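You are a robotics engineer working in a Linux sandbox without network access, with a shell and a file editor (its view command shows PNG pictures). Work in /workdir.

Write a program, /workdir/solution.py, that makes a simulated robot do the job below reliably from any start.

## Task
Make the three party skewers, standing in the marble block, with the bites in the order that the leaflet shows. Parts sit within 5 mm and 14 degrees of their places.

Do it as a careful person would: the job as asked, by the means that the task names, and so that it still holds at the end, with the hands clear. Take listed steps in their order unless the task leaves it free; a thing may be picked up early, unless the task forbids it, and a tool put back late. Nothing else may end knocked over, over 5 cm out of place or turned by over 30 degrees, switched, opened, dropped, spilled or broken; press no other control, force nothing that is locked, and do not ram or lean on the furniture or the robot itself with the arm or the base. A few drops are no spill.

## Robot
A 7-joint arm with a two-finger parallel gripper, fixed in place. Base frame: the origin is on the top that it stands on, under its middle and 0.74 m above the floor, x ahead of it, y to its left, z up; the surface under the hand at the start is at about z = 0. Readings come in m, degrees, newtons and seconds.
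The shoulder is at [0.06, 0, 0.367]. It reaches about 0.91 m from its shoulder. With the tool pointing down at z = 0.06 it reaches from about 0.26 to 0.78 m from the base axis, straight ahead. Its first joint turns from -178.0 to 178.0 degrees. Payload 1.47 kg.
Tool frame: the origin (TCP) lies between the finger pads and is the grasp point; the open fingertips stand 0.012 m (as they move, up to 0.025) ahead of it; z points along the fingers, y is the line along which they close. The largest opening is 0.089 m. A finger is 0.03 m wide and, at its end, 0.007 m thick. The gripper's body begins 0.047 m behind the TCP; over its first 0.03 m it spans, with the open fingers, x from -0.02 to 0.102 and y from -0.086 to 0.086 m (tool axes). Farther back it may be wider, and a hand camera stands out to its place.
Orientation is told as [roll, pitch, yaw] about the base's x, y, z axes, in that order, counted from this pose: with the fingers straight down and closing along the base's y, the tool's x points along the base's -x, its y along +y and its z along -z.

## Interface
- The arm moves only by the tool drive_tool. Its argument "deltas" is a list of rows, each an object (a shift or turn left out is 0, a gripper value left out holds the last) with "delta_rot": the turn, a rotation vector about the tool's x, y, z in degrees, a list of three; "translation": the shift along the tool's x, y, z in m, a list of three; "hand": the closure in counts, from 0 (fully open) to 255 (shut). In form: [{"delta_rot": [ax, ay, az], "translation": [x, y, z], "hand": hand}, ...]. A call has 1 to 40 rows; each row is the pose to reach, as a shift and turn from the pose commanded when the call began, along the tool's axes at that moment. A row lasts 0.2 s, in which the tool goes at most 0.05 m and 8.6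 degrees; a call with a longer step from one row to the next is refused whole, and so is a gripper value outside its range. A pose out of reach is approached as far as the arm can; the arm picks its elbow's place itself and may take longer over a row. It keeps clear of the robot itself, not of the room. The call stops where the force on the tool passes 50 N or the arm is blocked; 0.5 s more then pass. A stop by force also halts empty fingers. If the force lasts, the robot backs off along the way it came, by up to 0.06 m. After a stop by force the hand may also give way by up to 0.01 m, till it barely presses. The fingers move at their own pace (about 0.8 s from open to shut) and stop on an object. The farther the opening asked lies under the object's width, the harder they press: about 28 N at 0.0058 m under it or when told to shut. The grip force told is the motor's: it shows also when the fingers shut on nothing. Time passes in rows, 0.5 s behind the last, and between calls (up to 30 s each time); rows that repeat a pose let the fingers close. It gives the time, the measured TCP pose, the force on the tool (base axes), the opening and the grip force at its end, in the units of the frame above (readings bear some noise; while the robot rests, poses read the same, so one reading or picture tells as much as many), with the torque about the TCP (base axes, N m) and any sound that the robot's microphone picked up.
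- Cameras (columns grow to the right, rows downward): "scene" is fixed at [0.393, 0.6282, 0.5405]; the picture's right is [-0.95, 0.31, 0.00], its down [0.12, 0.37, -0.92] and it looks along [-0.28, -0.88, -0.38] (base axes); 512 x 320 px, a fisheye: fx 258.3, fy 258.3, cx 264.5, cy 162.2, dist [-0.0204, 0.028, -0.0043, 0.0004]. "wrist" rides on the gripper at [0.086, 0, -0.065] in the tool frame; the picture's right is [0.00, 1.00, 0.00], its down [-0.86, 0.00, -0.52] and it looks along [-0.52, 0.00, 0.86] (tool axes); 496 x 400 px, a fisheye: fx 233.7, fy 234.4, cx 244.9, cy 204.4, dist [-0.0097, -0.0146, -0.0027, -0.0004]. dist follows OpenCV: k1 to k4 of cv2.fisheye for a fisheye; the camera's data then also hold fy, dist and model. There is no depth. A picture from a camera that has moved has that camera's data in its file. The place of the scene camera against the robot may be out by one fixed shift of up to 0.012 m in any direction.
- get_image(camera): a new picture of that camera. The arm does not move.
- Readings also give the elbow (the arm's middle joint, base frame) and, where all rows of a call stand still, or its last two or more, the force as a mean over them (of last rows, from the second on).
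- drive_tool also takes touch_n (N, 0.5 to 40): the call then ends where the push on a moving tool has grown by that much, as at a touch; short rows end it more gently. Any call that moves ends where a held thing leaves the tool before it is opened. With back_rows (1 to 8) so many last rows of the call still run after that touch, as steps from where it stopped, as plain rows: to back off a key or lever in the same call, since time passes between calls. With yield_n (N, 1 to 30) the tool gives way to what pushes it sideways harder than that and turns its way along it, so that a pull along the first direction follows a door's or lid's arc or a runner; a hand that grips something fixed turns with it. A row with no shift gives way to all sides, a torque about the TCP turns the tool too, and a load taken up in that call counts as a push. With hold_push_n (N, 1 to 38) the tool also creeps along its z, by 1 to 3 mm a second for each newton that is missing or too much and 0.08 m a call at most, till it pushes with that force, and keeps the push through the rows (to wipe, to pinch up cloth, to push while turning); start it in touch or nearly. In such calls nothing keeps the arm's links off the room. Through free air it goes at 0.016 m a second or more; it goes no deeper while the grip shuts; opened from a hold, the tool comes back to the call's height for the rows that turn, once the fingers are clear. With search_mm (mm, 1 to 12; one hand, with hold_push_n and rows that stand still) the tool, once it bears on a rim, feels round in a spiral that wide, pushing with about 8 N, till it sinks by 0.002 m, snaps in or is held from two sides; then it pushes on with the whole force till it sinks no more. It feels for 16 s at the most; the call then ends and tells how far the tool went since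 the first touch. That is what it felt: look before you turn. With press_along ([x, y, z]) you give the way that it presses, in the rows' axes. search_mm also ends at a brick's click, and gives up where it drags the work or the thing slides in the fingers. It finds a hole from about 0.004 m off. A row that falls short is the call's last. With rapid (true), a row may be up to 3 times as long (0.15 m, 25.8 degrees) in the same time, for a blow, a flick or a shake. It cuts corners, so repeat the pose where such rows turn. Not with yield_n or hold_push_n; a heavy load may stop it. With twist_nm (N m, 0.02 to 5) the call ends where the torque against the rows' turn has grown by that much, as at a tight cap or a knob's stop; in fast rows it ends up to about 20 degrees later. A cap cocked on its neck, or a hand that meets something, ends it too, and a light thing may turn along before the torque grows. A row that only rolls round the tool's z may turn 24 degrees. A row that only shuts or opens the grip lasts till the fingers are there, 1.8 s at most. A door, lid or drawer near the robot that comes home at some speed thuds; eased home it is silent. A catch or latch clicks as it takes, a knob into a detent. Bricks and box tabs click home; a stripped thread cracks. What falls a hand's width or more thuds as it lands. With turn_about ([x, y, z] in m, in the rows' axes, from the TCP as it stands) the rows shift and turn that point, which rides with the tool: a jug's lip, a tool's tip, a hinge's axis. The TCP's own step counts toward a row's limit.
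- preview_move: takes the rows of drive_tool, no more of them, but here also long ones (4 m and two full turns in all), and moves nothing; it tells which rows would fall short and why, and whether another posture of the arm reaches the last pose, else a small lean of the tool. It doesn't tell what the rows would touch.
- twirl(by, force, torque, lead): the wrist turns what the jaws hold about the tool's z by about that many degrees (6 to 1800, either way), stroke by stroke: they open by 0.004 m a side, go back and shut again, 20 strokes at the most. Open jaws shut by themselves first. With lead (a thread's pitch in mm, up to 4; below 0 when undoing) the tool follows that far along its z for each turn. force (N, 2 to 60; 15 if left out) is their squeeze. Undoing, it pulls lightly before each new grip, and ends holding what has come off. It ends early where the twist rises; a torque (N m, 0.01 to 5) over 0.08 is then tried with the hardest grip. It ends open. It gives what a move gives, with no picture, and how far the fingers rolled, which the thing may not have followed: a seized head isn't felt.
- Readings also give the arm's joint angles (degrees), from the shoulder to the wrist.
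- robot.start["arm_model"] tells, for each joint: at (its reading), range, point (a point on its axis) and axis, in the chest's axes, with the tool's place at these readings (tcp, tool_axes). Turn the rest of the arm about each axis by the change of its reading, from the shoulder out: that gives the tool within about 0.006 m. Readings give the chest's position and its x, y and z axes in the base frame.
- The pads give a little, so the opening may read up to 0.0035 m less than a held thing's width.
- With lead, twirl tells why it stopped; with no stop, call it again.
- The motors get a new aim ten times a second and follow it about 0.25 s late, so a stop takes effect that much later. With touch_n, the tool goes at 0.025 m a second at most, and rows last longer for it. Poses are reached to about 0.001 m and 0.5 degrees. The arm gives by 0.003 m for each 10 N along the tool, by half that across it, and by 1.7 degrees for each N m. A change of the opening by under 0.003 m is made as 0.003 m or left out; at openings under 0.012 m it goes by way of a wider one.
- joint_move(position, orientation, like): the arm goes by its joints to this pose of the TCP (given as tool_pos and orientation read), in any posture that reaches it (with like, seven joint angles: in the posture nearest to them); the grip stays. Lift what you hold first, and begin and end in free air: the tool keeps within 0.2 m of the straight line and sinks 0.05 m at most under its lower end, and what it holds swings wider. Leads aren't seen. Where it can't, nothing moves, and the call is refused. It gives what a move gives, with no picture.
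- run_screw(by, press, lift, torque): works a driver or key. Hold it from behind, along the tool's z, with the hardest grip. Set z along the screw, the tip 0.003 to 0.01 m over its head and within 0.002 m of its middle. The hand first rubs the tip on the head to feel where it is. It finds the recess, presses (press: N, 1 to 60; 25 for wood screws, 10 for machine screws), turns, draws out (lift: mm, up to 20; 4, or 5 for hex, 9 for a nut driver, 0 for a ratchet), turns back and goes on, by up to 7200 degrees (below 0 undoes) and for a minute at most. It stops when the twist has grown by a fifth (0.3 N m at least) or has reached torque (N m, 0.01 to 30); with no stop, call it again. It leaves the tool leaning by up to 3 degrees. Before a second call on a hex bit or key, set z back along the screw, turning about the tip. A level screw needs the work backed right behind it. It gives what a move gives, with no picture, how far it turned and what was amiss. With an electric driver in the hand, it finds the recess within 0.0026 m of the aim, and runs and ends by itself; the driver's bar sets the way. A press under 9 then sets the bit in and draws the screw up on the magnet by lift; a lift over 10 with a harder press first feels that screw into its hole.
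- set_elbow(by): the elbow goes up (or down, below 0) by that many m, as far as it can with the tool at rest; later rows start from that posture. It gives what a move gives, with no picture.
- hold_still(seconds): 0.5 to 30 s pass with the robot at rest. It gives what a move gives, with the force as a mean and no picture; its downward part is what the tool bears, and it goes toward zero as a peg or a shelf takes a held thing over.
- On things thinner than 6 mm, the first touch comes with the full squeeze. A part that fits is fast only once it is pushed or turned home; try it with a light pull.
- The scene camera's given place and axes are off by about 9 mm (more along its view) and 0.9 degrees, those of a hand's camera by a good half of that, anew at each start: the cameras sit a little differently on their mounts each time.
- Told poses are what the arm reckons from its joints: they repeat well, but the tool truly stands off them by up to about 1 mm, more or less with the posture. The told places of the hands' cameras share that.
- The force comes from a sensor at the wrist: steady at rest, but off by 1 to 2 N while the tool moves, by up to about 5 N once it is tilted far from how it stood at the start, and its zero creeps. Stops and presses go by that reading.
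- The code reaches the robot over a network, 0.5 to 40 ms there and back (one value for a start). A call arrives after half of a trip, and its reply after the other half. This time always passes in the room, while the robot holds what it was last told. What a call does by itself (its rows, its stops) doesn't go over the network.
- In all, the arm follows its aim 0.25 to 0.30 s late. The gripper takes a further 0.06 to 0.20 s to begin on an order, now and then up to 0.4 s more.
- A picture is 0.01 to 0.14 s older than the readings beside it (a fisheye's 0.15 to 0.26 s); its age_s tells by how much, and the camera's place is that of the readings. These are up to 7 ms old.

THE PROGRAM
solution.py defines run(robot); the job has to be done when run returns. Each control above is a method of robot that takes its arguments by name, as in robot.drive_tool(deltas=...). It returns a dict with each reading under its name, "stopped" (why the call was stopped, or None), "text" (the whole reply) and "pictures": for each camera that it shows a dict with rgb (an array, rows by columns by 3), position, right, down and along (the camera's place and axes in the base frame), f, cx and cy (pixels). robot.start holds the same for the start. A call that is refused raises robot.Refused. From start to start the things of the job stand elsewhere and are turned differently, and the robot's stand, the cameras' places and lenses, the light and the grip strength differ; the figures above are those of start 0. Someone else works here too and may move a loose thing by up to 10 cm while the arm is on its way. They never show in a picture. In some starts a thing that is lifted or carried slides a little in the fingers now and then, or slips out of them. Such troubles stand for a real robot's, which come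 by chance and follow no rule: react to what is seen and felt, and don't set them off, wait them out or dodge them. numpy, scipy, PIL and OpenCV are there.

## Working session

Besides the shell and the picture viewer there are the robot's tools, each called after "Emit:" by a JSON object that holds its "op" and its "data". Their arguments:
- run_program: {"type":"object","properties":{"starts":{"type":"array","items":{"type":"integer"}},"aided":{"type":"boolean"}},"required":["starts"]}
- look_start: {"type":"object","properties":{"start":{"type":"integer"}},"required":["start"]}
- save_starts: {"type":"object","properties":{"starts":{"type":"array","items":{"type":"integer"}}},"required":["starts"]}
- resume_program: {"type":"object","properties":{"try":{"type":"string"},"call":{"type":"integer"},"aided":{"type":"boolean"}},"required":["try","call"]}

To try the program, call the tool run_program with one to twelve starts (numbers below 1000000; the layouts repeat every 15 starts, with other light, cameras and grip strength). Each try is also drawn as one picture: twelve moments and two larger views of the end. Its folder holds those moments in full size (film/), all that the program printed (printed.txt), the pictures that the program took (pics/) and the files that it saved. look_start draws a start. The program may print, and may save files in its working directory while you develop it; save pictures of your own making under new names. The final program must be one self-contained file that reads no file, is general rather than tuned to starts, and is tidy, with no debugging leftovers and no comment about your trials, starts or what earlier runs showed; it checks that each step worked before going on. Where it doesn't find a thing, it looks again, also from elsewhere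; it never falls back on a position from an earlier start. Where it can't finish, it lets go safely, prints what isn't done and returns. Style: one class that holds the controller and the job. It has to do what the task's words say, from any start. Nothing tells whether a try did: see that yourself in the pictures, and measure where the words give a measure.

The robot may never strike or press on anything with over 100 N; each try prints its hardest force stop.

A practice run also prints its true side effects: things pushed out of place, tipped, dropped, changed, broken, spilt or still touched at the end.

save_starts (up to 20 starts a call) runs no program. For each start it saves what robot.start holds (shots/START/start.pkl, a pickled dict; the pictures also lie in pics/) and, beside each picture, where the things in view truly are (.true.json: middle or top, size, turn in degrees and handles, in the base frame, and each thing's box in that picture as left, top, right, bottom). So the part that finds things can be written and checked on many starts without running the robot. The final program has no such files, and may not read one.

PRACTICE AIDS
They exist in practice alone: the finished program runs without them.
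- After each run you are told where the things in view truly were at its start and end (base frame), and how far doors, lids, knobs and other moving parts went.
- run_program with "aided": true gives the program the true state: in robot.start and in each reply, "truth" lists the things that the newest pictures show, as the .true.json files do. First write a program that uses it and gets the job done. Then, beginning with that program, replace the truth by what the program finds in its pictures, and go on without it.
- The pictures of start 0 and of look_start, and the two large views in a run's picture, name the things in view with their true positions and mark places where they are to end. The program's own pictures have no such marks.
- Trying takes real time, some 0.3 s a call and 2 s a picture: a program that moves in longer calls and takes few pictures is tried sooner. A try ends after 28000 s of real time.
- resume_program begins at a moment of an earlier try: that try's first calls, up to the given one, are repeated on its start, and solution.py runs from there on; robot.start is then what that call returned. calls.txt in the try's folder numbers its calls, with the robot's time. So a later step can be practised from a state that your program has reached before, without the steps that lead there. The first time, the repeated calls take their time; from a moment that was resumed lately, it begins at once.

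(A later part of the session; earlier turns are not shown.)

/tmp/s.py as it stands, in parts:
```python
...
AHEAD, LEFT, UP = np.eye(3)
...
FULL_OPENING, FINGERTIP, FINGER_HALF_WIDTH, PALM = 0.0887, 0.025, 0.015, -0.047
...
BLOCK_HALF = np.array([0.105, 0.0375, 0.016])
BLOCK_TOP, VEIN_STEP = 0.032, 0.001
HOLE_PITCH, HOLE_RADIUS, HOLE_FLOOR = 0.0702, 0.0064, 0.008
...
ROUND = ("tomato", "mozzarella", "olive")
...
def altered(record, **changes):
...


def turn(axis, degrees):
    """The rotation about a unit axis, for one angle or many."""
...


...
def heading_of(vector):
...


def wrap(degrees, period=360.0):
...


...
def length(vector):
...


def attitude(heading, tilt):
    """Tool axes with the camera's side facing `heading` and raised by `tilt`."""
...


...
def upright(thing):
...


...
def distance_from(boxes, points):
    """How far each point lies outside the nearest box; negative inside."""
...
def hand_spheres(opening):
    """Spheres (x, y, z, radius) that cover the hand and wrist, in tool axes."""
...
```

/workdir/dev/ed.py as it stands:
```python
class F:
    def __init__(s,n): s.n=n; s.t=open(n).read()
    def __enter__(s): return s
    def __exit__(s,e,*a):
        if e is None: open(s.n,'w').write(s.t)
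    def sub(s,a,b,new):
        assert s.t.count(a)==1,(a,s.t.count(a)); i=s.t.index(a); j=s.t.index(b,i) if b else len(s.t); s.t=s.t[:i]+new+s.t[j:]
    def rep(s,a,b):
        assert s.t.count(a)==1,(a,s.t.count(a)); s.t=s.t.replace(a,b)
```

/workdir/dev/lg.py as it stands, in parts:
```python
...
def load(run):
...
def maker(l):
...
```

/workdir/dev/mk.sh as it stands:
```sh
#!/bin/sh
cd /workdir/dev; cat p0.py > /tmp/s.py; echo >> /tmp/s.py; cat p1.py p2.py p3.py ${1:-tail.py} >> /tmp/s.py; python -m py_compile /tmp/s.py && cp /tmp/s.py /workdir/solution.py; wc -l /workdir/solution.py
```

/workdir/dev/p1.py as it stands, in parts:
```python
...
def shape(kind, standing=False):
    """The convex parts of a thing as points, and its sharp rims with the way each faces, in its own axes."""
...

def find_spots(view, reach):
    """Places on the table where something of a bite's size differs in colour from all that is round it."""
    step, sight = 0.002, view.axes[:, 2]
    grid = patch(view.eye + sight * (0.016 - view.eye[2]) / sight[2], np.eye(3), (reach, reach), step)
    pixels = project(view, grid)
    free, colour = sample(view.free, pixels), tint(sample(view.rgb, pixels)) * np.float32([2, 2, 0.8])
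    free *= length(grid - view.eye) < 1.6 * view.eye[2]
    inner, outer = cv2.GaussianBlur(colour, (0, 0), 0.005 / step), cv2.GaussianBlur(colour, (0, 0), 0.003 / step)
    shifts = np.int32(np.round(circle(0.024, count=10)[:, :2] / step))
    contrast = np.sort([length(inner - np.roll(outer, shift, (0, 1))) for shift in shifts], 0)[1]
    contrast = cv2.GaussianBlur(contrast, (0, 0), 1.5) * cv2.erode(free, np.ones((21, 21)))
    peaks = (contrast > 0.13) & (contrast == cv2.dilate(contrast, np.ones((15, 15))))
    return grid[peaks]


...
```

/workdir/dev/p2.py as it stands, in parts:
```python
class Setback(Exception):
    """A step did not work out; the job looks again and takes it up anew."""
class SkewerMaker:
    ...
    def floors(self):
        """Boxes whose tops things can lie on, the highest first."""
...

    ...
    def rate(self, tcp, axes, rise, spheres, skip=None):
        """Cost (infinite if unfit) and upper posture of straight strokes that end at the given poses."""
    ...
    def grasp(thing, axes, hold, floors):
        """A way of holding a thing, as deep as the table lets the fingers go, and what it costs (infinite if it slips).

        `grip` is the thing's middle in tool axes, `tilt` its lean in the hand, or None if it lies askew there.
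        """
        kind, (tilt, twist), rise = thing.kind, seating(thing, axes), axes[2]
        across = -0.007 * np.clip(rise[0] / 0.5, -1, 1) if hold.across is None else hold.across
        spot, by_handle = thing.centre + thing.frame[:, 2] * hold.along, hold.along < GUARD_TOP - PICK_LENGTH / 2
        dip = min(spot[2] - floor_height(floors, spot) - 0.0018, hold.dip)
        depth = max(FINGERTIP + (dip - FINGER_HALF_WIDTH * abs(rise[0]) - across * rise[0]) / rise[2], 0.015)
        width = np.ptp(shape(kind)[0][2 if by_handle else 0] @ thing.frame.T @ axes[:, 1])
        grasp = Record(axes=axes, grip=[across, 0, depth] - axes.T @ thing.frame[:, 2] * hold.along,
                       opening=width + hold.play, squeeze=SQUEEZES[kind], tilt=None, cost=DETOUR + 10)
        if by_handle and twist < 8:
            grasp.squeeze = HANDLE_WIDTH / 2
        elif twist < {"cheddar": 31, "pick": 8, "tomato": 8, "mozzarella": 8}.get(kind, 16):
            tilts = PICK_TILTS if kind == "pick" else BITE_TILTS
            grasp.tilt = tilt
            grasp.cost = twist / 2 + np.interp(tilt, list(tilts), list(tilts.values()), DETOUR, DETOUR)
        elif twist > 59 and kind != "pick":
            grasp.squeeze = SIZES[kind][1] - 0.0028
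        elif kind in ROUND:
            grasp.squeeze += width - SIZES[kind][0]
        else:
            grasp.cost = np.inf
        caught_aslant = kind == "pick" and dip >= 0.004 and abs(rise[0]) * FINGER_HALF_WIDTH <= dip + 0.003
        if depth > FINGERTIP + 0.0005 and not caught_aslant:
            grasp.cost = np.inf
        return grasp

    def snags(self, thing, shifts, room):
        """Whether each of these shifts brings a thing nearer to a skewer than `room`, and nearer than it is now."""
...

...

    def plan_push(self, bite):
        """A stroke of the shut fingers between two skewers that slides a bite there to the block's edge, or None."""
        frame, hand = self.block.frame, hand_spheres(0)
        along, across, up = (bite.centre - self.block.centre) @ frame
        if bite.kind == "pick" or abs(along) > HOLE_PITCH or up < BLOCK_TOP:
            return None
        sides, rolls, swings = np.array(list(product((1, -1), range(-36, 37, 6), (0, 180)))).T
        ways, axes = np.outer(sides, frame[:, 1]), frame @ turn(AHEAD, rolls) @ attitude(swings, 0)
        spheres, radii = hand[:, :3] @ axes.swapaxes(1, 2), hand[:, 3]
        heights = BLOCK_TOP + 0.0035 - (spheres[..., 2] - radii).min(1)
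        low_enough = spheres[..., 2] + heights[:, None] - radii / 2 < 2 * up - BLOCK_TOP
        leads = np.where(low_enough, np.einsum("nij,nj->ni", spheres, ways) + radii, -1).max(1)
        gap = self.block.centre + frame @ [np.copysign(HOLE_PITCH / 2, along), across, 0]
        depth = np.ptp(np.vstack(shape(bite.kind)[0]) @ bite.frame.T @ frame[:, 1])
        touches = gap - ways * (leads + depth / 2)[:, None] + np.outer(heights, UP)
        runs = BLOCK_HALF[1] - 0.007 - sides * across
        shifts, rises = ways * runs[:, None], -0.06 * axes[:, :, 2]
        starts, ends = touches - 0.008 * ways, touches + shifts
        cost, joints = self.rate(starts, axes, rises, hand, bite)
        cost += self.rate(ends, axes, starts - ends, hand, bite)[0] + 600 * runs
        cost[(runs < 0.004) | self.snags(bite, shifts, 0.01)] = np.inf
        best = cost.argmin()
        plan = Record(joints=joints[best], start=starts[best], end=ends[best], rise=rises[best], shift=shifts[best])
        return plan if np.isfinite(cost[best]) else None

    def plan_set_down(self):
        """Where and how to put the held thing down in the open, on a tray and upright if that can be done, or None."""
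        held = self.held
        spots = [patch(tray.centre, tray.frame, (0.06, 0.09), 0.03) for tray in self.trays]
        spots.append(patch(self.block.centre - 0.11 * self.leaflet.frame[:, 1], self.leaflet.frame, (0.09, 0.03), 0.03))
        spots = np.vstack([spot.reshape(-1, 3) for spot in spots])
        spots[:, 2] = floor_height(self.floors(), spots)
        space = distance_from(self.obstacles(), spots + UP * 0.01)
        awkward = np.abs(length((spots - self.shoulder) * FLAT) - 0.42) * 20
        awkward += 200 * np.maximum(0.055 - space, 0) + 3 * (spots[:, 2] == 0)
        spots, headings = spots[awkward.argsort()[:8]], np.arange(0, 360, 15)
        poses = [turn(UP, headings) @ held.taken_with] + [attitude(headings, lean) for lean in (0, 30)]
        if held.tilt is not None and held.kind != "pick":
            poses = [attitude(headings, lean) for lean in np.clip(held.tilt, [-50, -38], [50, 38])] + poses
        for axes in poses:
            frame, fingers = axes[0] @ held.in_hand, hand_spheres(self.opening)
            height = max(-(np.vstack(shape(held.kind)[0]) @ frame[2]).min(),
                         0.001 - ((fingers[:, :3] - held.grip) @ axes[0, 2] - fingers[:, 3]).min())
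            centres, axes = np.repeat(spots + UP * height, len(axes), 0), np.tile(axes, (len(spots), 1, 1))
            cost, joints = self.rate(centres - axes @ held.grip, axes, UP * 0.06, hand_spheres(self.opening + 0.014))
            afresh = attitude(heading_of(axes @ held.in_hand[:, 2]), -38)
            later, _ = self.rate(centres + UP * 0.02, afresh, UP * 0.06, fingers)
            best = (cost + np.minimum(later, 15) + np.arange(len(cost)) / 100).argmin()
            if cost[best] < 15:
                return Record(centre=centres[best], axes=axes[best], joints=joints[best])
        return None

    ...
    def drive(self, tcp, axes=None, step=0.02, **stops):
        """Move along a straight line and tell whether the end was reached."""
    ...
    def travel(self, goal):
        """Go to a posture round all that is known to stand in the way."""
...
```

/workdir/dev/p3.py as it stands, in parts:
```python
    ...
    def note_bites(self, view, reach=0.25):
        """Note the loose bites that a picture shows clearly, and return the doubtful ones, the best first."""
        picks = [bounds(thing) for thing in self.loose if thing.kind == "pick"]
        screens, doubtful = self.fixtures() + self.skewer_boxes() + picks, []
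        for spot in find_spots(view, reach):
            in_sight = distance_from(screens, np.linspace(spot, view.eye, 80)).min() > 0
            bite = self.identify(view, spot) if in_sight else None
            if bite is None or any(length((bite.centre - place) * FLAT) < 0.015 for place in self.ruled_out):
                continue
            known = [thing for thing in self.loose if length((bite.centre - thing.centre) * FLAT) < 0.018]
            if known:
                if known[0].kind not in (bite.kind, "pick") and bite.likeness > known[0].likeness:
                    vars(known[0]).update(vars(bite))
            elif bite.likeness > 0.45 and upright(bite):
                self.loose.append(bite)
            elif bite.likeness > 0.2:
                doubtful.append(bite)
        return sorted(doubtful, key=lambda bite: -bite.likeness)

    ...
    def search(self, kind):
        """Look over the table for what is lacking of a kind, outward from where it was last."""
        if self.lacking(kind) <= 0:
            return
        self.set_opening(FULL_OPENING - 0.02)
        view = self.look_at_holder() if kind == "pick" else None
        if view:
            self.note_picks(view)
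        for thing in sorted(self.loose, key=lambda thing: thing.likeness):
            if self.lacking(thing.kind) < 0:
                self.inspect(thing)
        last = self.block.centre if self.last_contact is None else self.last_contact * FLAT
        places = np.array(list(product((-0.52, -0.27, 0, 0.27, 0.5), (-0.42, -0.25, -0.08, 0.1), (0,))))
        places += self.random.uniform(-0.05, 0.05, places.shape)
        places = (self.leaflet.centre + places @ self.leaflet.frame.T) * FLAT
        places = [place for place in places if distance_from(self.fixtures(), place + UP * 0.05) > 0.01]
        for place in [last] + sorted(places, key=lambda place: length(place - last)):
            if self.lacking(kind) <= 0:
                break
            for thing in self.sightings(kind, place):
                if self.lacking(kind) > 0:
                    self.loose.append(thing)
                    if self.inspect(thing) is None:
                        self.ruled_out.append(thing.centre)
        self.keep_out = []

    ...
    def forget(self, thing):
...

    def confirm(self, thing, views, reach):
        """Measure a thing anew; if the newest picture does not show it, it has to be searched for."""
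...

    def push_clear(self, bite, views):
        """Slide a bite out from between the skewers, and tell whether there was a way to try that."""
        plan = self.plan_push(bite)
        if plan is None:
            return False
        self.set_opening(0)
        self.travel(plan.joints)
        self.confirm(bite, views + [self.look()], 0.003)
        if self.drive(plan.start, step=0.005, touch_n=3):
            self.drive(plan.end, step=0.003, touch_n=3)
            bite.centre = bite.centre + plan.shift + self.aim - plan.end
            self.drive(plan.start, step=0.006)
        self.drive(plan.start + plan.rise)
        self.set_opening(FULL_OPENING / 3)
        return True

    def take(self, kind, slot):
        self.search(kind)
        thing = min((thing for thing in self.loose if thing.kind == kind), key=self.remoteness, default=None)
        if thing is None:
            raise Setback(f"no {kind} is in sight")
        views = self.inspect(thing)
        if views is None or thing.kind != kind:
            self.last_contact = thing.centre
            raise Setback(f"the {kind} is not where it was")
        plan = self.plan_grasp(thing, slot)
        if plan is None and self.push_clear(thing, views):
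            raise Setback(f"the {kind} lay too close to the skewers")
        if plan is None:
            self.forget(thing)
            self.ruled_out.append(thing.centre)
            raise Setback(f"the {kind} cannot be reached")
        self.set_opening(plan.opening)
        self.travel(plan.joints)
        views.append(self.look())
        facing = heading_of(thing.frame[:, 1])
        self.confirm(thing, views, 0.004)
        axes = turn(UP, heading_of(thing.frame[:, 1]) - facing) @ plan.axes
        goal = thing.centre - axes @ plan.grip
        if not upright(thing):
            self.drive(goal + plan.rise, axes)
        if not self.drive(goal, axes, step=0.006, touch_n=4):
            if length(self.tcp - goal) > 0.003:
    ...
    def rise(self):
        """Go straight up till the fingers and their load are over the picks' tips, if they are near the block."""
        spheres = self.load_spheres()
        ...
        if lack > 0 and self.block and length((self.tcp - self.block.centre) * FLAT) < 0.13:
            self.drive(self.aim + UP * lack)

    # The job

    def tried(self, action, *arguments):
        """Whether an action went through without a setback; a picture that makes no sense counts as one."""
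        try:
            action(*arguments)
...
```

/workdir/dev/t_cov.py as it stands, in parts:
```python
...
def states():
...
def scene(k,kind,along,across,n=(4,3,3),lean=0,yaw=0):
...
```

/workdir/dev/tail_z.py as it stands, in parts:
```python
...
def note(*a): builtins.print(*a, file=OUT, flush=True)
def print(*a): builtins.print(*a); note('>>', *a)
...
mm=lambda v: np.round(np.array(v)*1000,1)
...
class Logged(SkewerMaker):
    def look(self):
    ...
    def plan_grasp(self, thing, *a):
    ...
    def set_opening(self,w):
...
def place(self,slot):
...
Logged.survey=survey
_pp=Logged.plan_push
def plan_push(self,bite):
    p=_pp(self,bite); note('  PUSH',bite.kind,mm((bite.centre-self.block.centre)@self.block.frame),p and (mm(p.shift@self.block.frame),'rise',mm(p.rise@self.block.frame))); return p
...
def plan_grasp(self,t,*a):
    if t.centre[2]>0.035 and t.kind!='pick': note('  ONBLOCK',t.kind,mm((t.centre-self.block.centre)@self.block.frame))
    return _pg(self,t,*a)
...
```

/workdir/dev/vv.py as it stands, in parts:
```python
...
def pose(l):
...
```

```bash
cd /workdir/dev; python - <<'EOF'
from ed import F
with F('p1.py') as f:
    f.rep('''def find_spots(view, reach):
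    """Places on the table where something of a bite's size differs in colour from all that is round it."""
''','''def find_spots(view, reach, crowded):
    """Places where something of a bite's size differs in colour from all round it; closer set on `crowded` boxes."""
''')
    f.rep('''    peaks = (contrast > 0.13) & (contrast == cv2.dilate(contrast, np.ones((15, 15))))
    return grid[peaks]
''','''    near, far = (cv2.dilate(contrast, np.ones((size, size))) for size in (7, 15))
    return grid[(contrast > 0.13) & (contrast == np.where(distance_from(crowded, grid) < 0.01, near, far))]
''')
with F('p2.py') as f:
    f.sub('''    def plan_push(self, bite):''','''    def plan_set_down(self):''','''    def plan_push(self, bite, side):
        """A stroke of the shut fingers between two skewers that slides a bite there to one edge of the block."""
        frame, hand, way = self.block.frame, hand_spheres(0), side * self.block.frame[:, 1]
        along, across, up = (bite.centre - self.block.centre) @ frame
        run = BLOCK_HALF[1] - 0.005 - side * across
        if abs(along) > HOLE_PITCH or up < BLOCK_TOP or run < 0.004 or self.snags(bite, way * run, 0.01):
            return None
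        rolls, swings = np.array(list(product(range(-36, 37, 6), (0, 180)))).T
        axes = frame @ turn(AHEAD, rolls) @ attitude(swings, 0)
        spheres, radii = hand[:, :3] @ axes.swapaxes(1, 2), hand[:, 3]
        heights = BLOCK_TOP + 0.0035 - (spheres[..., 2] - radii).min(1)
        above = np.maximum(spheres[..., 2] + heights[:, None] - 2 * up + BLOCK_TOP, 0)
        leads = np.where(above < radii, spheres @ way + np.sqrt(np.abs(radii ** 2 - above ** 2)), -1).max(1)
        leads += np.ptp(np.vstack(shape(bite.kind)[0]) @ bite.frame.T @ way) / 2
        gap = self.block.centre + frame @ [np.copysign(HOLE_PITCH / 2, along), across, 0]
        starts, rises = gap - np.outer(leads + 0.006, way) + np.outer(heights, UP), -0.06 * axes[:, :, 2]
        stroke = way * (run + 0.006)
        cost, joints = self.rate(starts, axes, rises, hand)
        cost += self.rate(starts + stroke, axes, -stroke, hand)[0] + 600 * run
        best = cost.argmin()
        plan = Record(cost=cost[best], joints=joints[best], start=starts[best], rise=rises[best], stroke=stroke,
                      goal=altered(bite, centre=bite.centre + way * run))
        return plan if np.isfinite(plan.cost) else None

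''')
with F('p3.py') as f:
    f.rep("for spot in find_spots(view, reach):","for spot in find_spots(view, reach, self.floors()[:1]):")
    f.sub('''    def push_clear(self, bite, views):''','''    def take(self, kind, slot):''','''    def push_clear(self, bite, slot, views):
        """Slide a bite from between the skewers to where it can be taken, and tell whether there is such a place."""
        plans = [self.plan_push(bite, side) for side in (1, -1)]
        plans = [plan for plan in plans if plan and self.plan_grasp(plan.goal, slot)]
        if not plans:
            return False
        plan = min(plans, key=lambda plan: plan.cost)
        self.loose.append(bite)
        self.ready_fingers(0)
        self.travel(plan.joints)
        self.confirm(bite, views + [self.look()], 0.003)
        if self.drive(plan.start, step=0.005, touch_n=3):
            self.drive(plan.start + plan.stroke, step=0.003, touch_n=3)
            bite.centre = plan.goal.centre + self.aim - plan.start - plan.stroke
            self.drive(plan.start, step=0.006)
        self.drive(plan.start + plan.rise)
        return True

''')
    f.rep('''        if plan is None and self.push_clear(thing, views):
            raise Setback(f"the {kind} lay too close to the skewers")
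        if plan is None:
            self.forget(thing)
''','''        if plan is None:
            self.forget(thing)
            self.last_contact = thing.centre
            if kind != "pick" and self.push_clear(thing, slot, views):
                raise Setback(f"the {kind} lay too close to the skewers")
''')
    f.rep('''        self.set_opening(plan.opening)
        self.travel(plan.joints)
''','''        self.ready_fingers(plan.opening)
        self.travel(plan.joints)
''')
    f.rep('''            return
        self.set_opening(FULL_OPENING - 0.02)
''','''            return
        self.ready_fingers(FULL_OPENING - 0.02)
''')
    f.rep('''        self.set_opening(FULL_OPENING - 0.02)
        sides''','''        self.ready_fingers(FULL_OPENING - 0.02)
        sides''')
    f.rep('''            self.drive(self.aim + UP * lack)
''','''            self.drive(self.aim + UP * lack)

    def ready_fingers(self, width):
        """Set the empty fingers' opening where no skewer can be between or beside them."""
        self.rise()
        self.set_opening(width)
''')
with F('tail_z.py') as f:
    f.sub("def plan_push(self,bite):","Logged.plan_push",'''def plan_push(self,bite,side):
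    p=_pp(self,bite,side); note('  PUSH',bite.kind,mm((bite.centre-self.block.centre)@self.block.frame),p and (mm(p.stroke@self.block.frame),'rise',mm(p.rise@self.block.frame),round(p.cost))); return p
''')
    f.rep("if t.centre[2]>0.035 and t.kind!='pick':","if t.centre[2]>0.035 and t.kind!='pick' and sys._getframe(1).f_code.co_name=='take':")
EOF
cat > t_push.py <<'EOF'
from t_cov import *
S=states()
for k in eval(sys.argv[1]):
    t0=time.time(); m=maker(S[k]); rows=[]
    for across in (20,10,0,-10,-20):
        row=''
        for along in (-55,-44,-35,-26,-15,15,26,35,44,55):
            m,b=scene(k,sys.argv[2],along/1000,across/1000); m.loose=[]
            if min(np.hypot(along-h,across) for h in(-70,0,70))<23: row+='.'; continue
            row+='X+-B'[bool(m.plan_push(b,1))+2*bool(m.plan_push(b,-1))]
        rows.append(row)
    print('%2d'%k,' '.join(rows),flush=True)
EOF
timeout 560 python t_push.py "range(15)" tomato; sed -n '/def rise/,/def ready/p' p3.py
```

```text
 0 +BBB++BBB+ .BBB..BBB. .BBB..BBB. .BBB..BBB. -BBB--BBB-
 1 X---X+BBB+ .---..---. .---..---. .---..---. ----------
 2 +BBB++BBB+ .BBB..BBB. .BBB..BBB. .BBB..BBB. -BBB--BBB-
 3 +BBB++BBB+ .BBB..BBB. .BBB..BBB. .BBB..BBB. -BBB--BBB-
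 4 +BBB++BBB+ .BBB..BBB. .BBB..BBB. .BBB..BBB. -BBB--BBB-
 5 +BBB++++++ .BBB..BBB. .BBB..BBB. .BBB..BBB. -BBB--BBB-
 6 +BBB++BBB+ .BBB..BBB. .BBB..BBB. .BBB..BBB. -BBB--BBB-
 7 +BBB++BBB+ .BBB..BBB. .BBB..BBB. .BBB..BBB. -BBB--BBB-
 8 +BBB++BBB+ .BBB..---. .BBB..---. .BBB..---. -BBB------
 9 +BBB++BBB+ .BBB..BBB. .BBB..BBB. .BBB..BBB. -BBB--BBB-
10 +BBB++BBB+ .BBB..BBB. .BBB..BBB. .BBB..BBB. -BBB--BBB-
11 +BBB++BBB+ .BBB..BBB. .BBB..BBB. .BBB..BBB. -BBB--BBB-
12 +BBB++BBB+ .BBB..BBB. .BBB..BBB. .BBB..BBB. -BBB--BBB-
13 +BBB++BBB+ .BBB..BBB. .BBB..BBB. .BBB..BBB. -BBB--BBB-
14 +BBB++BBB+ .BBB..BBB. .BBB..BBB. .BBB..BBB. -BBB--BBB-
    def rise(self):
        """Go straight up till the fingers and their load are over the picks' tips, if they are near the block."""
        spheres = self.load_spheres()
        lack = PICK_TIP + 0.012 - (self.tcp[2] + spheres[:, :3] @ self.axes[2] - spheres[:, 3]).min()
        if self.held and self.held.kind == "pick":
            lack -= PICK_TIP - BLOCK_TOP - 0.012
        if lack > 0 and self.block and length((self.tcp - self.block.centre) * FLAT) < 0.13:
            self.drive(self.aim + UP * lack)

    def ready_fingers(self, width):
```

```bash
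cd /workdir/dev; ./mk.sh tail_z.py; cat > pz.sh <<'EOF'
#!/bin/sh
for d in /workdir/runs/$1_start*; do echo == $d; grep -n "PUT\|PUSH\|ONBLOCK\|Setback\|!! [0-9].* 0.0 2[0-9]" $d/out.txt | grep -v "left the tool" | sed 's/  */ /g; s/array//g; s/the force on the tool changed by//' | cut -c1-150 | head -${2:-40}; done
EOF
chmod +x pz.sh
```

```text
1777 /workdir/solution.py
```

Emit:
{"op": "run_program", "data": {"starts": [20,27,32,39], "aided": true}}

```text
start 20: the program ran to its end; ended at 779 s after 527 calls; force stops 0; side effects: none; picture: runs/047_start20/film.png
truly, at the start (base frame, m): marble block middle [0.471, -0.07, 0.016], turned -44.0 degrees; party pick middle [0.317, 0.216, 0.074], turned -41.0 degrees; cucumber chunk middle [0.249, 0.049, 0.012], turned -41.0 degrees; mozzarella pearl middle [0.636, -0.289, 0.015], turned -42.0 degrees; pierced tomato middle [0.685, -0.333, 0.016], turned -42.0 degrees; queen olive middle [0.587, -0.245, 0.015], turned -42.0 degrees; party pick middle [0.362, 0.177, 0.074], turned -41.0 degrees; salami chunk middle [0.298, 0.006, 0.012], turned -41.0 degrees; cheddar cube middle [0.2, 0.093, 0.014], turned -41.0 degrees; cucumber chunk middle [0.355, 0.069, 0.012], turned -41.0 degrees; pierced tomato middle [0.648, -0.178, 0.016], turned -42.0 degrees; party pick middle [0.407, 0.137, 0.074], turned -41.0 degrees; cheddar cube middle [0.305, 0.113, 0.014], turned -41.0 degrees; salami chunk middle [0.256, 0.157, 0.012], turned -41.0 degrees; mozzarella pearl middle [0.746, -0.266, 0.015], turned -42.0 degrees; queen olive middle [0.697, -0.222, 0.015], turned -42.0 degrees
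truly, at the end (base frame, m): marble block middle [0.471, -0.07, 0.016], turned -44.0 degrees; party pick middle [0.521, -0.118, 0.078], turned -62.0 degrees; cucumber chunk middle [0.471, -0.069, 0.092], turned -10.0 degrees; mozzarella pearl middle [0.42, -0.021, 0.075], turned -136.0 degrees; pierced tomato middle [0.471, -0.069, 0.112], turned -130.0 degrees; queen olive middle [0.42, -0.021, 0.12], turned 162.0 degrees; party pick middle [0.471, -0.069, 0.078], turned -114.0 degrees; salami chunk middle [0.47, -0.069, 0.056], turned -173.0 degrees; cheddar cube middle [0.471, -0.07, 0.074], turned 47.0 degrees; cucumber chunk middle [0.421, -0.022, 0.056], turned 46.0 degrees; pierced tomato middle [0.42, -0.021, 0.098], turned -42.0 degrees; party pick middle [0.42, -0.021, 0.078], turned -93.0 degrees; cheddar cube middle [0.522, -0.118, 0.058], turned 47.0 degrees; salami chunk middle [0.522, -0.117, 0.076], turned -144.0 degrees; mozzarella pearl middle [0.522, -0.117, 0.095], turned -145.0 degrees; queen olive middle [0.521, -0.118, 0.117], turned -68.0 degrees
Setback: the tomato is not where it was
Setback: the olive lay too close to the skewers
Skewer 1: cucumber, mozzarella, tomato, olive
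Skewer 2: salami, cheddar, cucumber, tomato
Skewer 3: cheddar, salami, mozzarella, olive

start 27: the program ran to its end; ended at 743 s after 518 calls; force stops 0; side effects: none; picture: runs/047_start27/film.png
truly, at the start (base frame, m): marble block middle [0.279, -0.334, 0.016], turned -102.0 degrees; party pick middle [0.401, -0.035, 0.074], turned -90.0 degrees; cucumber chunk middle [0.231, -0.095, 0.012], turned -90.0 degrees; mozzarella pearl middle [0.243, -0.626, 0.015], turned -85.0 degrees; queen olive middle [0.237, -0.56, 0.015], turned -85.0 degrees; party pick middle [0.401, -0.095, 0.074], turned -90.0 degrees; salami chunk middle [0.231, -0.161, 0.012], turned -90.0 degrees; cheddar cube middle [0.231, -0.029, 0.014], turned -90.0 degrees; cucumber chunk middle [0.316, -0.161, 0.012], turned -90.0 degrees; pierced tomato middle [0.327, -0.552, 0.016], turned -85.0 degrees; party pick middle [0.401, -0.155, 0.074], turned -90.0 degrees; cheddar cube middle [0.316, -0.095, 0.014], turned -90.0 degrees; salami chunk middle [0.316, -0.029, 0.012], turned -90.0 degrees; mozzarella pearl middle [0.338, -0.684, 0.015], turned -85.0 degrees; queen olive middle [0.333, -0.618, 0.015], turned -85.0 degrees; pick tray middle [0.301, -0.095, 0.009], turned -90.0 degrees
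truly, at the end (base frame, m): marble block middle [0.279, -0.334, 0.016], turned -102.0 degrees; party pick middle [0.264, -0.402, 0.078], turned -120.0 degrees; cucumber chunk middle [0.279, -0.334, 0.092], turned -72.0 degrees; mozzarella pearl middle [0.294, -0.265, 0.075], turned 172.0 degrees; pierced tomato middle [0.279, -0.334, 0.112], turned 173.0 degrees; queen olive middle [0.293, -0.265, 0.12], turned 172.0 degrees; party pick middle [0.279, -0.334, 0.078], turned -160.0 degrees; salami chunk middle [0.279, -0.334, 0.056], turned 66.0 degrees; cheddar cube middle [0.279, -0.333, 0.074], turned -102.0 degrees; cucumber chunk middle [0.294, -0.265, 0.056], turned -132.0 degrees; pierced tomato middle [0.294, -0.265, 0.098], turned -155.0 degrees; party pick middle [0.293, -0.265, 0.078], turned -159.0 degrees; cheddar cube middle [0.264, -0.403, 0.058], turned 60.0 degrees; salami chunk middle [0.265, -0.402, 0.076], turned -27.0 degrees; mozzarella pearl middle [0.264, -0.402, 0.095], turned 173.0 degrees; queen olive middle [0.265, -0.402, 0.117], turned -125.0 degrees
Setback: the cheddar lay too close to the skewers
Skewer 1: cucumber, mozzarella, tomato, olive
Skewer 2: salami, cheddar, cucumber, tomato
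Skewer 3: cheddar, salami, mozzarella, olive

start 32: the program ran to its end; ended at 821 s after 538 calls; force stops 0; side effects: none; picture: runs/047_start32/film.png
truly, at the start (base frame, m): marble block middle [0.415, -0.055, 0.016], turned -35.0 degrees; party pick middle [0.308, 0.259, 0.074], turned -45.0 degrees; cucumber chunk middle [0.231, 0.096, 0.012], turned -45.0 degrees; mozzarella pearl middle [0.598, -0.26, 0.015], turned -41.0 degrees; pierced tomato middle [0.648, -0.304, 0.016], turned -41.0 degrees; queen olive middle [0.549, -0.216, 0.015], turned -41.0 degrees; party pick middle [0.351, 0.216, 0.074], turned -45.0 degrees; salami chunk middle [0.277, 0.049, 0.012], turned -45.0 degrees; cheddar cube middle [0.184, 0.143, 0.014], turned -45.0 degrees; cucumber chunk middle [0.337, 0.11, 0.012], turned -45.0 degrees; pierced tomato middle [0.609, -0.149, 0.016], turned -41.0 degrees; party pick middle [0.393, 0.174, 0.074], turned -45.0 degrees; cheddar cube middle [0.291, 0.156, 0.014], turned -45.0 degrees; salami chunk middle [0.244, 0.203, 0.012], turned -45.0 degrees; mozzarella pearl middle [0.707, -0.236, 0.015], turned -41.0 degrees; queen olive middle [0.658, -0.192, 0.015], turned -41.0 degrees
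truly, at the end (base frame, m): marble block middle [0.415, -0.055, 0.016], turned -35.0 degrees; party pick middle [0.473, -0.096, 0.078], turned -51.0 degrees; cucumber chunk middle [0.416, -0.056, 0.092], turned -34.0 degrees; mozzarella pearl middle [0.358, -0.015, 0.075], turned -122.0 degrees; pierced tomato middle [0.416, -0.055, 0.112], turned -138.0 degrees; queen olive middle [0.358, -0.016, 0.12], turned -138.0 degrees; party pick middle [0.415, -0.056, 0.078], turned -125.0 degrees; salami chunk middle [0.415, -0.055, 0.056], turned -56.0 degrees; cheddar cube middle [0.416, -0.056, 0.074], turned -35.0 degrees; cucumber chunk middle [0.358, -0.016, 0.056], turned 71.0 degrees; pierced tomato middle [0.358, -0.016, 0.098], turned 31.0 degrees; cheddar cube middle [0.473, -0.095, 0.058], turned -35.0 degrees; salami chunk middle [0.474, -0.096, 0.076], turned -123.0 degrees; mozzarella pearl middle [0.473, -0.095, 0.095], turned -135.0 degrees; queen olive middle [0.473, -0.096, 0.117], turned -57.0 degrees; bite tray middle [0.628, -0.226, 0.006], turned -41.0 degrees
Setback: the salami is not where it was
Setback: the salami lay too close to the skewers
Setback: the tomato lay too close to the skewers
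Skewer 1: cucumber, mozzarella, tomato, olive
Skewer 2: salami, cheddar, cucumber, tomato
Skewer 3: cheddar, salami, mozzarella, olive

start 39: the program ran to its end; ended at 854 s after 574 calls; force stops 0; side effects: none; picture: runs/047_start39/film.png
truly, at the start (base frame, m): marble block middle [0.438, -0.062, 0.016], turned -61.0 degrees; party pick middle [0.311, 0.236, 0.074], turned -44.0 degrees; cucumber chunk middle [0.235, 0.072, 0.012], turned -44.0 degrees; mozzarella pearl middle [0.611, -0.258, 0.015], turned -47.0 degrees; pierced tomato middle [0.657, -0.306, 0.016], turned -47.0 degrees; queen olive middle [0.566, -0.21, 0.015], turned -47.0 degrees; party pick middle [0.354, 0.194, 0.074], turned -44.0 degrees; salami chunk middle [0.283, 0.026, 0.012], turned -44.0 degrees; cheddar cube middle [0.188, 0.118, 0.014], turned -44.0 degrees; cucumber chunk middle [0.342, 0.087, 0.012], turned -44.0 degrees; pierced tomato middle [0.631, -0.148, 0.016], turned -47.0 degrees; party pick middle [0.397, 0.152, 0.074], turned -44.0 degrees; cheddar cube middle [0.295, 0.133, 0.014], turned -44.0 degrees; salami chunk middle [0.247, 0.179, 0.012], turned -44.0 degrees; mozzarella pearl middle [0.722, -0.244, 0.015], turned -47.0 degrees; queen olive middle [0.676, -0.196, 0.015], turned -47.0 degrees
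truly, at the end (base frame, m): marble block middle [0.438, -0.062, 0.016], turned -61.0 degrees; party pick middle [0.472, -0.124, 0.078], turned -46.0 degrees; cucumber chunk middle [0.438, -0.062, 0.092], turned -32.0 degrees; mozzarella pearl middle [0.404, -0.001, 0.075], turned -145.0 degrees; pierced tomato middle [0.438, -0.063, 0.112], turned -154.0 degrees; queen olive middle [0.405, -0.001, 0.12], turned -99.0 degrees; party pick middle [0.438, -0.062, 0.078], turned -120.0 degrees; salami chunk middle [0.438, -0.062, 0.056], turned 144.0 degrees; cheddar cube middle [0.437, -0.063, 0.074], turned 28.0 degrees; cucumber chunk middle [0.405, -0.001, 0.056], turned 24.0 degrees; pierced tomato middle [0.404, -0.001, 0.098], turned -104.0 degrees; cheddar cube middle [0.471, -0.124, 0.058], turned 118.0 degrees; salami chunk middle [0.471, -0.124, 0.076], turned -166.0 degrees; mozzarella pearl middle [0.471, -0.124, 0.095], turned 41.0 degrees; queen olive middle [0.471, -0.125, 0.117], turned -92.0 degrees; pick tray middle [0.284, 0.123, 0.009], turned -44.0 degrees
Setback: the views of the block disagree
Setback: the cheddar is not where it was
Setback: the salami lay too close to the skewers
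Setback: the cheddar lay too close to the skewers
Skewer 1: cucumber, mozzarella, tomato, olive
Skewer 2: salami, cheddar, cucumber, tomato
Skewer 3: cheddar, salami, mozzarella, olive
```

```bash
cd /workdir/dev; ./pz.sh 047
```

```text
== /workdir/runs/047_start20
44: PUT salami -49 -17 [ 0.4227 -0.0474 0.04 ]
57: PUT olive 39 -13 [ 0.4895 -0.1048 0.0425]
139: ONBLOCK salami [-49.3 -15.9 40. ]
231:>> Setback: the tomato is not where it was
292: ONBLOCK olive [ 39.4 -13.6 42.5]
294: PUSH olive [ 39.4 -13.6 42.5] (([-0. , 52.1, 0. ]), 'rise', ([ 0. , -35.3, 48.5]), 39)
295: PUSH olive [ 39.4 -13.6 42.5] (([ 0. , -24.9, 0. ]), 'rise', ([-0. , 35.3, 48.5]), 21)
302:>> Setback: the olive lay too close to the skewers
306: ONBLOCK olive [ 40.3 -28.7 42.5]
== /workdir/runs/047_start27
44: PUT cheddar -33 -10 [ 0.2754 -0.3 0.042 ]
56: PUT salami 23 -16 [ 0.2578 -0.3531 0.04 ]
142: ONBLOCK salami [ 23.2 -15.6 40. ]
160: ONBLOCK cheddar [-34.5 -8.3 42. ]
162: PUSH cheddar [-34.5 -8.3 42. ] (([-0. , 46.8, 0. ]), 'rise', ([ 0., -30., 52.]), 38)
163: PUSH cheddar [-34.5 -8.3 42. ] (([ 0. , -30.2, 0. ]), 'rise', ([-0., 30., 52.]), 24)
170: !! 234 355.6 stopped in row 12:  [30.0, 0.0, 77.7] [-0.01, 0.0, -0.01] [] [0.2917, -0.3019, 0.0603] [-0.2, 0.0, -0.2] 0.0 22.9
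171:>> Setback: the cheddar lay too close to the skewers
175: ONBLOCK cheddar [-34.5 -28.1 42. ]
== /workdir/runs/047_start32
41:>> Setback: the salami is not where it was
55: PUT salami -29 4 [ 0.394 -0.0363 0.04 ]
67: PUT tomato 32 -16 [ 0.4326 -0.0868 0.0435]
152: ONBLOCK salami [-27.9 4.1 40. ]
154: PUSH salami [-27.9 4.1 40. ] (([-0. , 34.4, 0. ]), 'rise', ([ -0., -30., 52.]), 29)
155: PUSH salami [-27.9 4.1 40. ] (([ -0. , -42.6, 0. ]), 'rise', ([-0. , 35.3, 48.5]), 32)
162:>> Setback: the salami lay too close to the skewers
166: ONBLOCK salami [-28.4 29.9 40. ]
253: ONBLOCK tomato [ 32.1 -16.2 43.5]
255: PUSH tomato [ 32.1 -16.2 43.5] (([ 0. , 54.7, 0. ]), 'rise', ([ -0., -30., 52.]), 39)
256: PUSH tomato [ 32.1 -16.2 43.5] (([ 0. , -22.3, 0. ]), 'rise', ([ 0., 30., 52.]), 19)
263:>> Setback: the tomato lay too close to the skewers
267: ONBLOCK tomato [ 30.7 -30. 43.5]
== /workdir/runs/047_start39
11:>> Setback: the views of the block disagree
54: PUT salami -36 -2 [ 0.4193 -0.0326 0.04 ]
62:>> Setback: the cheddar is not where it was
77: PUT cheddar 32 17 [ 0.4678 -0.0836 0.042 ]
164: ONBLOCK salami [-35.9 -1.6 40. ]
166: PUSH salami [-35.9 -1.6 40. ] (([ 0. , 40.1, 0. ]), 'rise', ([ 0., -30., 52.]), 35)
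167: PUSH salami [-35.9 -1.6 40. ] (([ 0. , -36.9, 0. ]), 'rise', ([-0., 30., 52.]), 28)
174:>> Setback: the salami lay too close to the skewers
178: ONBLOCK salami [-37.3 -30.9 40. ]
196: ONBLOCK cheddar [31.9 13.8 42. ]
198: PUSH cheddar [31.9 13.8 42. ] (([ 0. , 24.7, 0. ]), 'rise', ([ 0. , -35.3, 48.5]), 25)
199: PUSH cheddar [31.9 13.8 42. ] (([ -0. , -52.3, 0. ]), 'rise', ([-0., 30., 52.]), 36)
206:>> Setback: the cheddar lay too close to the skewers
210: ONBLOCK cheddar [33.4 29. 42. ]
```

```bash
cd /workdir/dev; sed -n '172,197p' ../runs/047_start27/out.txt | sed 's/  */ /g; s/array//g' | cut -c1-190; cat > t_yaw.py <<'EOF'
from lg import *
for run in sys.argv[1:]:
    L=load(run); last={}
    for i,l in enumerate(L):
        T=l['truth'] or []; b=[t for t in T if 'block' in t['name']]
        if not b: continue
        for t in T:
            if 'cheddar' in t['name'] and t['centre'][2]>0.035:
                key=('on' if 0.05<t['centre'][2]<0.08 and l['held'] is None or t['centre'][2]<0.08 and t['centre'][2]>0.05 else 'x', round(t['centre'][2],2)); y=round(wrap(t['yaw']-b[0]['yaw'],90))
                if last.get(key)!=y: print(run,i,l['tag'],l['held'] and l['held'].kind,t['centre'],'yaw',y,'tilt',t['tilt'],'hand',round(wrap(heading_of(pose(l)[1][:,1])-b[0]['yaw'],90)))
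                last[key]=y
EOF
python t_yaw.py 047_start27 046_start8
```

```text
STEP cheddar 2 1
 look 51 inspect_bite call 241 t 367.4 J [ -70. 4. -2. 147. 40. 41. -135.]
 inspected 1 cheddar [ 0.2581 -0.2944 0.042 ] like 0.64 sup 0.82 lean 0 err [-0.9 -0.4 0. ] 0 shade 0.99
 ONBLOCK cheddar [-34.5 -28.1 42. ]
 plan cheddar [ 0.2581 -0.2944 0.042 ] (10, 'lean 10', ([11. , 0. , 21.3]), 49.0)
 look 52 take call 248 t 381.2 J [-49. 0. -6. 162. 29. 10. -58.]
 fit confirm cheddar 2 sup 0.78 shift [0. 0.1 0. ] err [-0.8 -0.2 0. ] 0
 fit confirm cheddar 1 sup 0.75 shift [-0. 0.2 0. ] err [-0.8 -0.1 0. ] 0
 look 53 take call 251 t 385.6 J [-61. 18. 13. 153. 67. -0. -89.]
 fit confirm cheddar 3 sup 0.75 shift [ 0.1 -0. 0. ] err [-0.8 -0.3 0. ] 0
 fit confirm cheddar 1 sup 0.70 shift [ 0.1 -0. 0. ] err [-0.7 -0.3 0. ] 0
 grip 0.0205 0.0308 25.1
 hole [ 0.2637 -0.4026 0. ] block [ 0.2784 -0.334 -0. ] -102.12 grip [11. -0. 20.9]
 look 54 hover call 258 t 396.4 J [-57. 13. -2. 122. -8. 52. 139.]
 feel cheddar depth 72.8 probes 1
 look 55 place call 262 t 403.1 J [-55. 25. -4. 124. -9. 38. 140.]
 look 56 sees_in_place call 268 t 409.6 J [-65. -4. -2. 154. 20. 18. 137.]
 fit sees_in_place cheddar 1 sup 0.66 shift [-0.1 -0.9 -1.5] err [-0.4 -0.5 -1.5] 0
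STEP mozzarella 0 0
 look 57 inspect_bite call 273 t 415.4 J [-62. 40. -7. 102. -35. 27. 83.]
 inspected 1 mozzarella [ 0.2415 -0.6253 0.015 ] like 0.61 sup 0.69 lean 0 err [-1.5 0.7 0. ] 0 shade 1.00
 plan mozzarella [ 0.2415 -0.6253 0.015 ] (30, 'lean 30', ([-7., 0., 19.]), 2.5)
 look 58 take call 277 t 421.9 J [-72. 41. -3. 118. -5. -9. 7.]
 fit confirm mozzarella 2 sup 0.64 shift [-0.5 0.1 0. ] err [-2. 0.8 0. ] 0
 fit confirm mozzarella 1 sup 0.64 shift [-0.2 0.1 0. ] err [-2.2 0.9 0. ] 0
 look 59 take call 280 t 426.2 J [-72. 52. -2. 107. -5. -9. 7.]
047_start27 15 inspect_bite None [0.278, -0.298, 0.042] yaw -45 tilt 0 hand -18
047_start27 54 hover cheddar [0.266, -0.403, 0.182] yaw -30 tilt 0 hand 0
047_start27 55 place cheddar [0.266, -0.403, 0.085] yaw -30 tilt 0 hand 0
047_start27 56 sees_in_place None [0.264, -0.403, 0.058] yaw -18 tilt 0 hand -30
047_start27 66 hover cheddar [0.279, -0.334, 0.182] yaw 0 tilt 0 hand 0
047_start27 67 place cheddar [0.279, -0.333, 0.074] yaw 0 tilt 0 hand 0
047_start27 74 sees_in_place None [0.264, -0.403, 0.058] yaw -19 tilt 0 hand -30
047_start27 91 place mozzarella [0.264, -0.403, 0.058] yaw -18 tilt 0 hand 0
046_start8 15 inspect_bite None [0.315, 0.174, 0.042] yaw -45 tilt 0 hand -36
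046_start8 56 inspect_bite None [0.327, 0.169, 0.042] yaw -44 tilt 0 hand -7
046_start8 59 hover cheddar [0.258, 0.083, 0.182] yaw -30 tilt 0 hand -1
046_start8 60 place cheddar [0.257, 0.082, 0.058] yaw -29 tilt 1 hand -1
046_start8 71 hover cheddar [0.286, 0.147, 0.182] yaw 0 tilt 0 hand -1
046_start8 72 place cheddar [0.286, 0.147, 0.075] yaw 0 tilt 0 hand -1
046_start8 73 sees_in_place None [0.286, 0.147, 0.074] yaw -1 tilt 2 hand -31
046_start8 82 place salami [0.256, 0.082, 0.058] yaw -28 tilt 1 hand -15
```

```bash
cd /workdir/runs; grep -h "grip 0.0205" 0[1-4]*/out.txt | awk '{printf "%.3f\n",$3}' | sort | uniq -c; grep "grip 0.0205" 0[1-4]*/out.txt | awk '$4>0.0237 || $4<0.0221'; cd ../dev; cat > t_yaw2.py <<'EOF'
from lg import *
import re
for f in sorted(glob.glob('/workdir/runs/0[2-4]*/log.pkl')):
    run=f.split('/')[-2]
    try: L=load(run)
    except Exception: continue
    for i,l in enumerate(L[:-1]):
        if l['tag']=='take' and L[i-1]['tag']=='take' and l['truth']:
            p,R=pose(l); T=[t for t in l['truth'] if 'cheddar' in t['name'] and length(t['centre']-p)<0.035]
            if T and T[0]['tilt']<5:
                tw=wrap(T[0]['yaw']-heading_of(R[:,1]),90)
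                if abs(tw)>4:
                    n=L[i+1]; T2=[t for t in n['truth'] if 'cheddar' in t['name'] and length(t['centre']-pose(n)[0])<0.035]
                    print(run,i,'twist %.0f'%tw,'->',T2 and round(wrap(T2[0]['yaw']-heading_of(pose(n)[1][:,1]),90)),n['last']['grip_width'],n['last']['gripper_force'])
EOF
python t_yaw2.py
```

```text
     81 0.023
      2 0.031
046_start8/out.txt:   grip 0.0205 0.0308 25.3
047_start27/out.txt:   grip 0.0205 0.0308 25.1
045_start4 64 twist -14 -> -1 0.0228 8.3
045_start8 72 twist -15 -> 1 0.0228 4.9
046_start8 58 twist -30 -> -29 0.0308 25.0
047_start27 53 twist -30 -> -30 0.0308 25.5
```

```bash
cd /workdir/dev; python - <<'EOF'
from ed import F
with F('p2.py') as f:
    f.rep('''elif twist < {"cheddar": 31, "pick": 8, "tomato": 8, "mozzarella": 8}.get(kind, 16):''','''elif twist < (8 if kind in ("pick", "tomato", "mozzarella") else 16):''')
    f.rep('''        elif kind in ROUND:
''','''        elif kind in ROUND or kind == "cheddar" and upright(thing):
''')
EOF
./mk.sh tail_z.py
```

```text
1777 /workdir/solution.py
```

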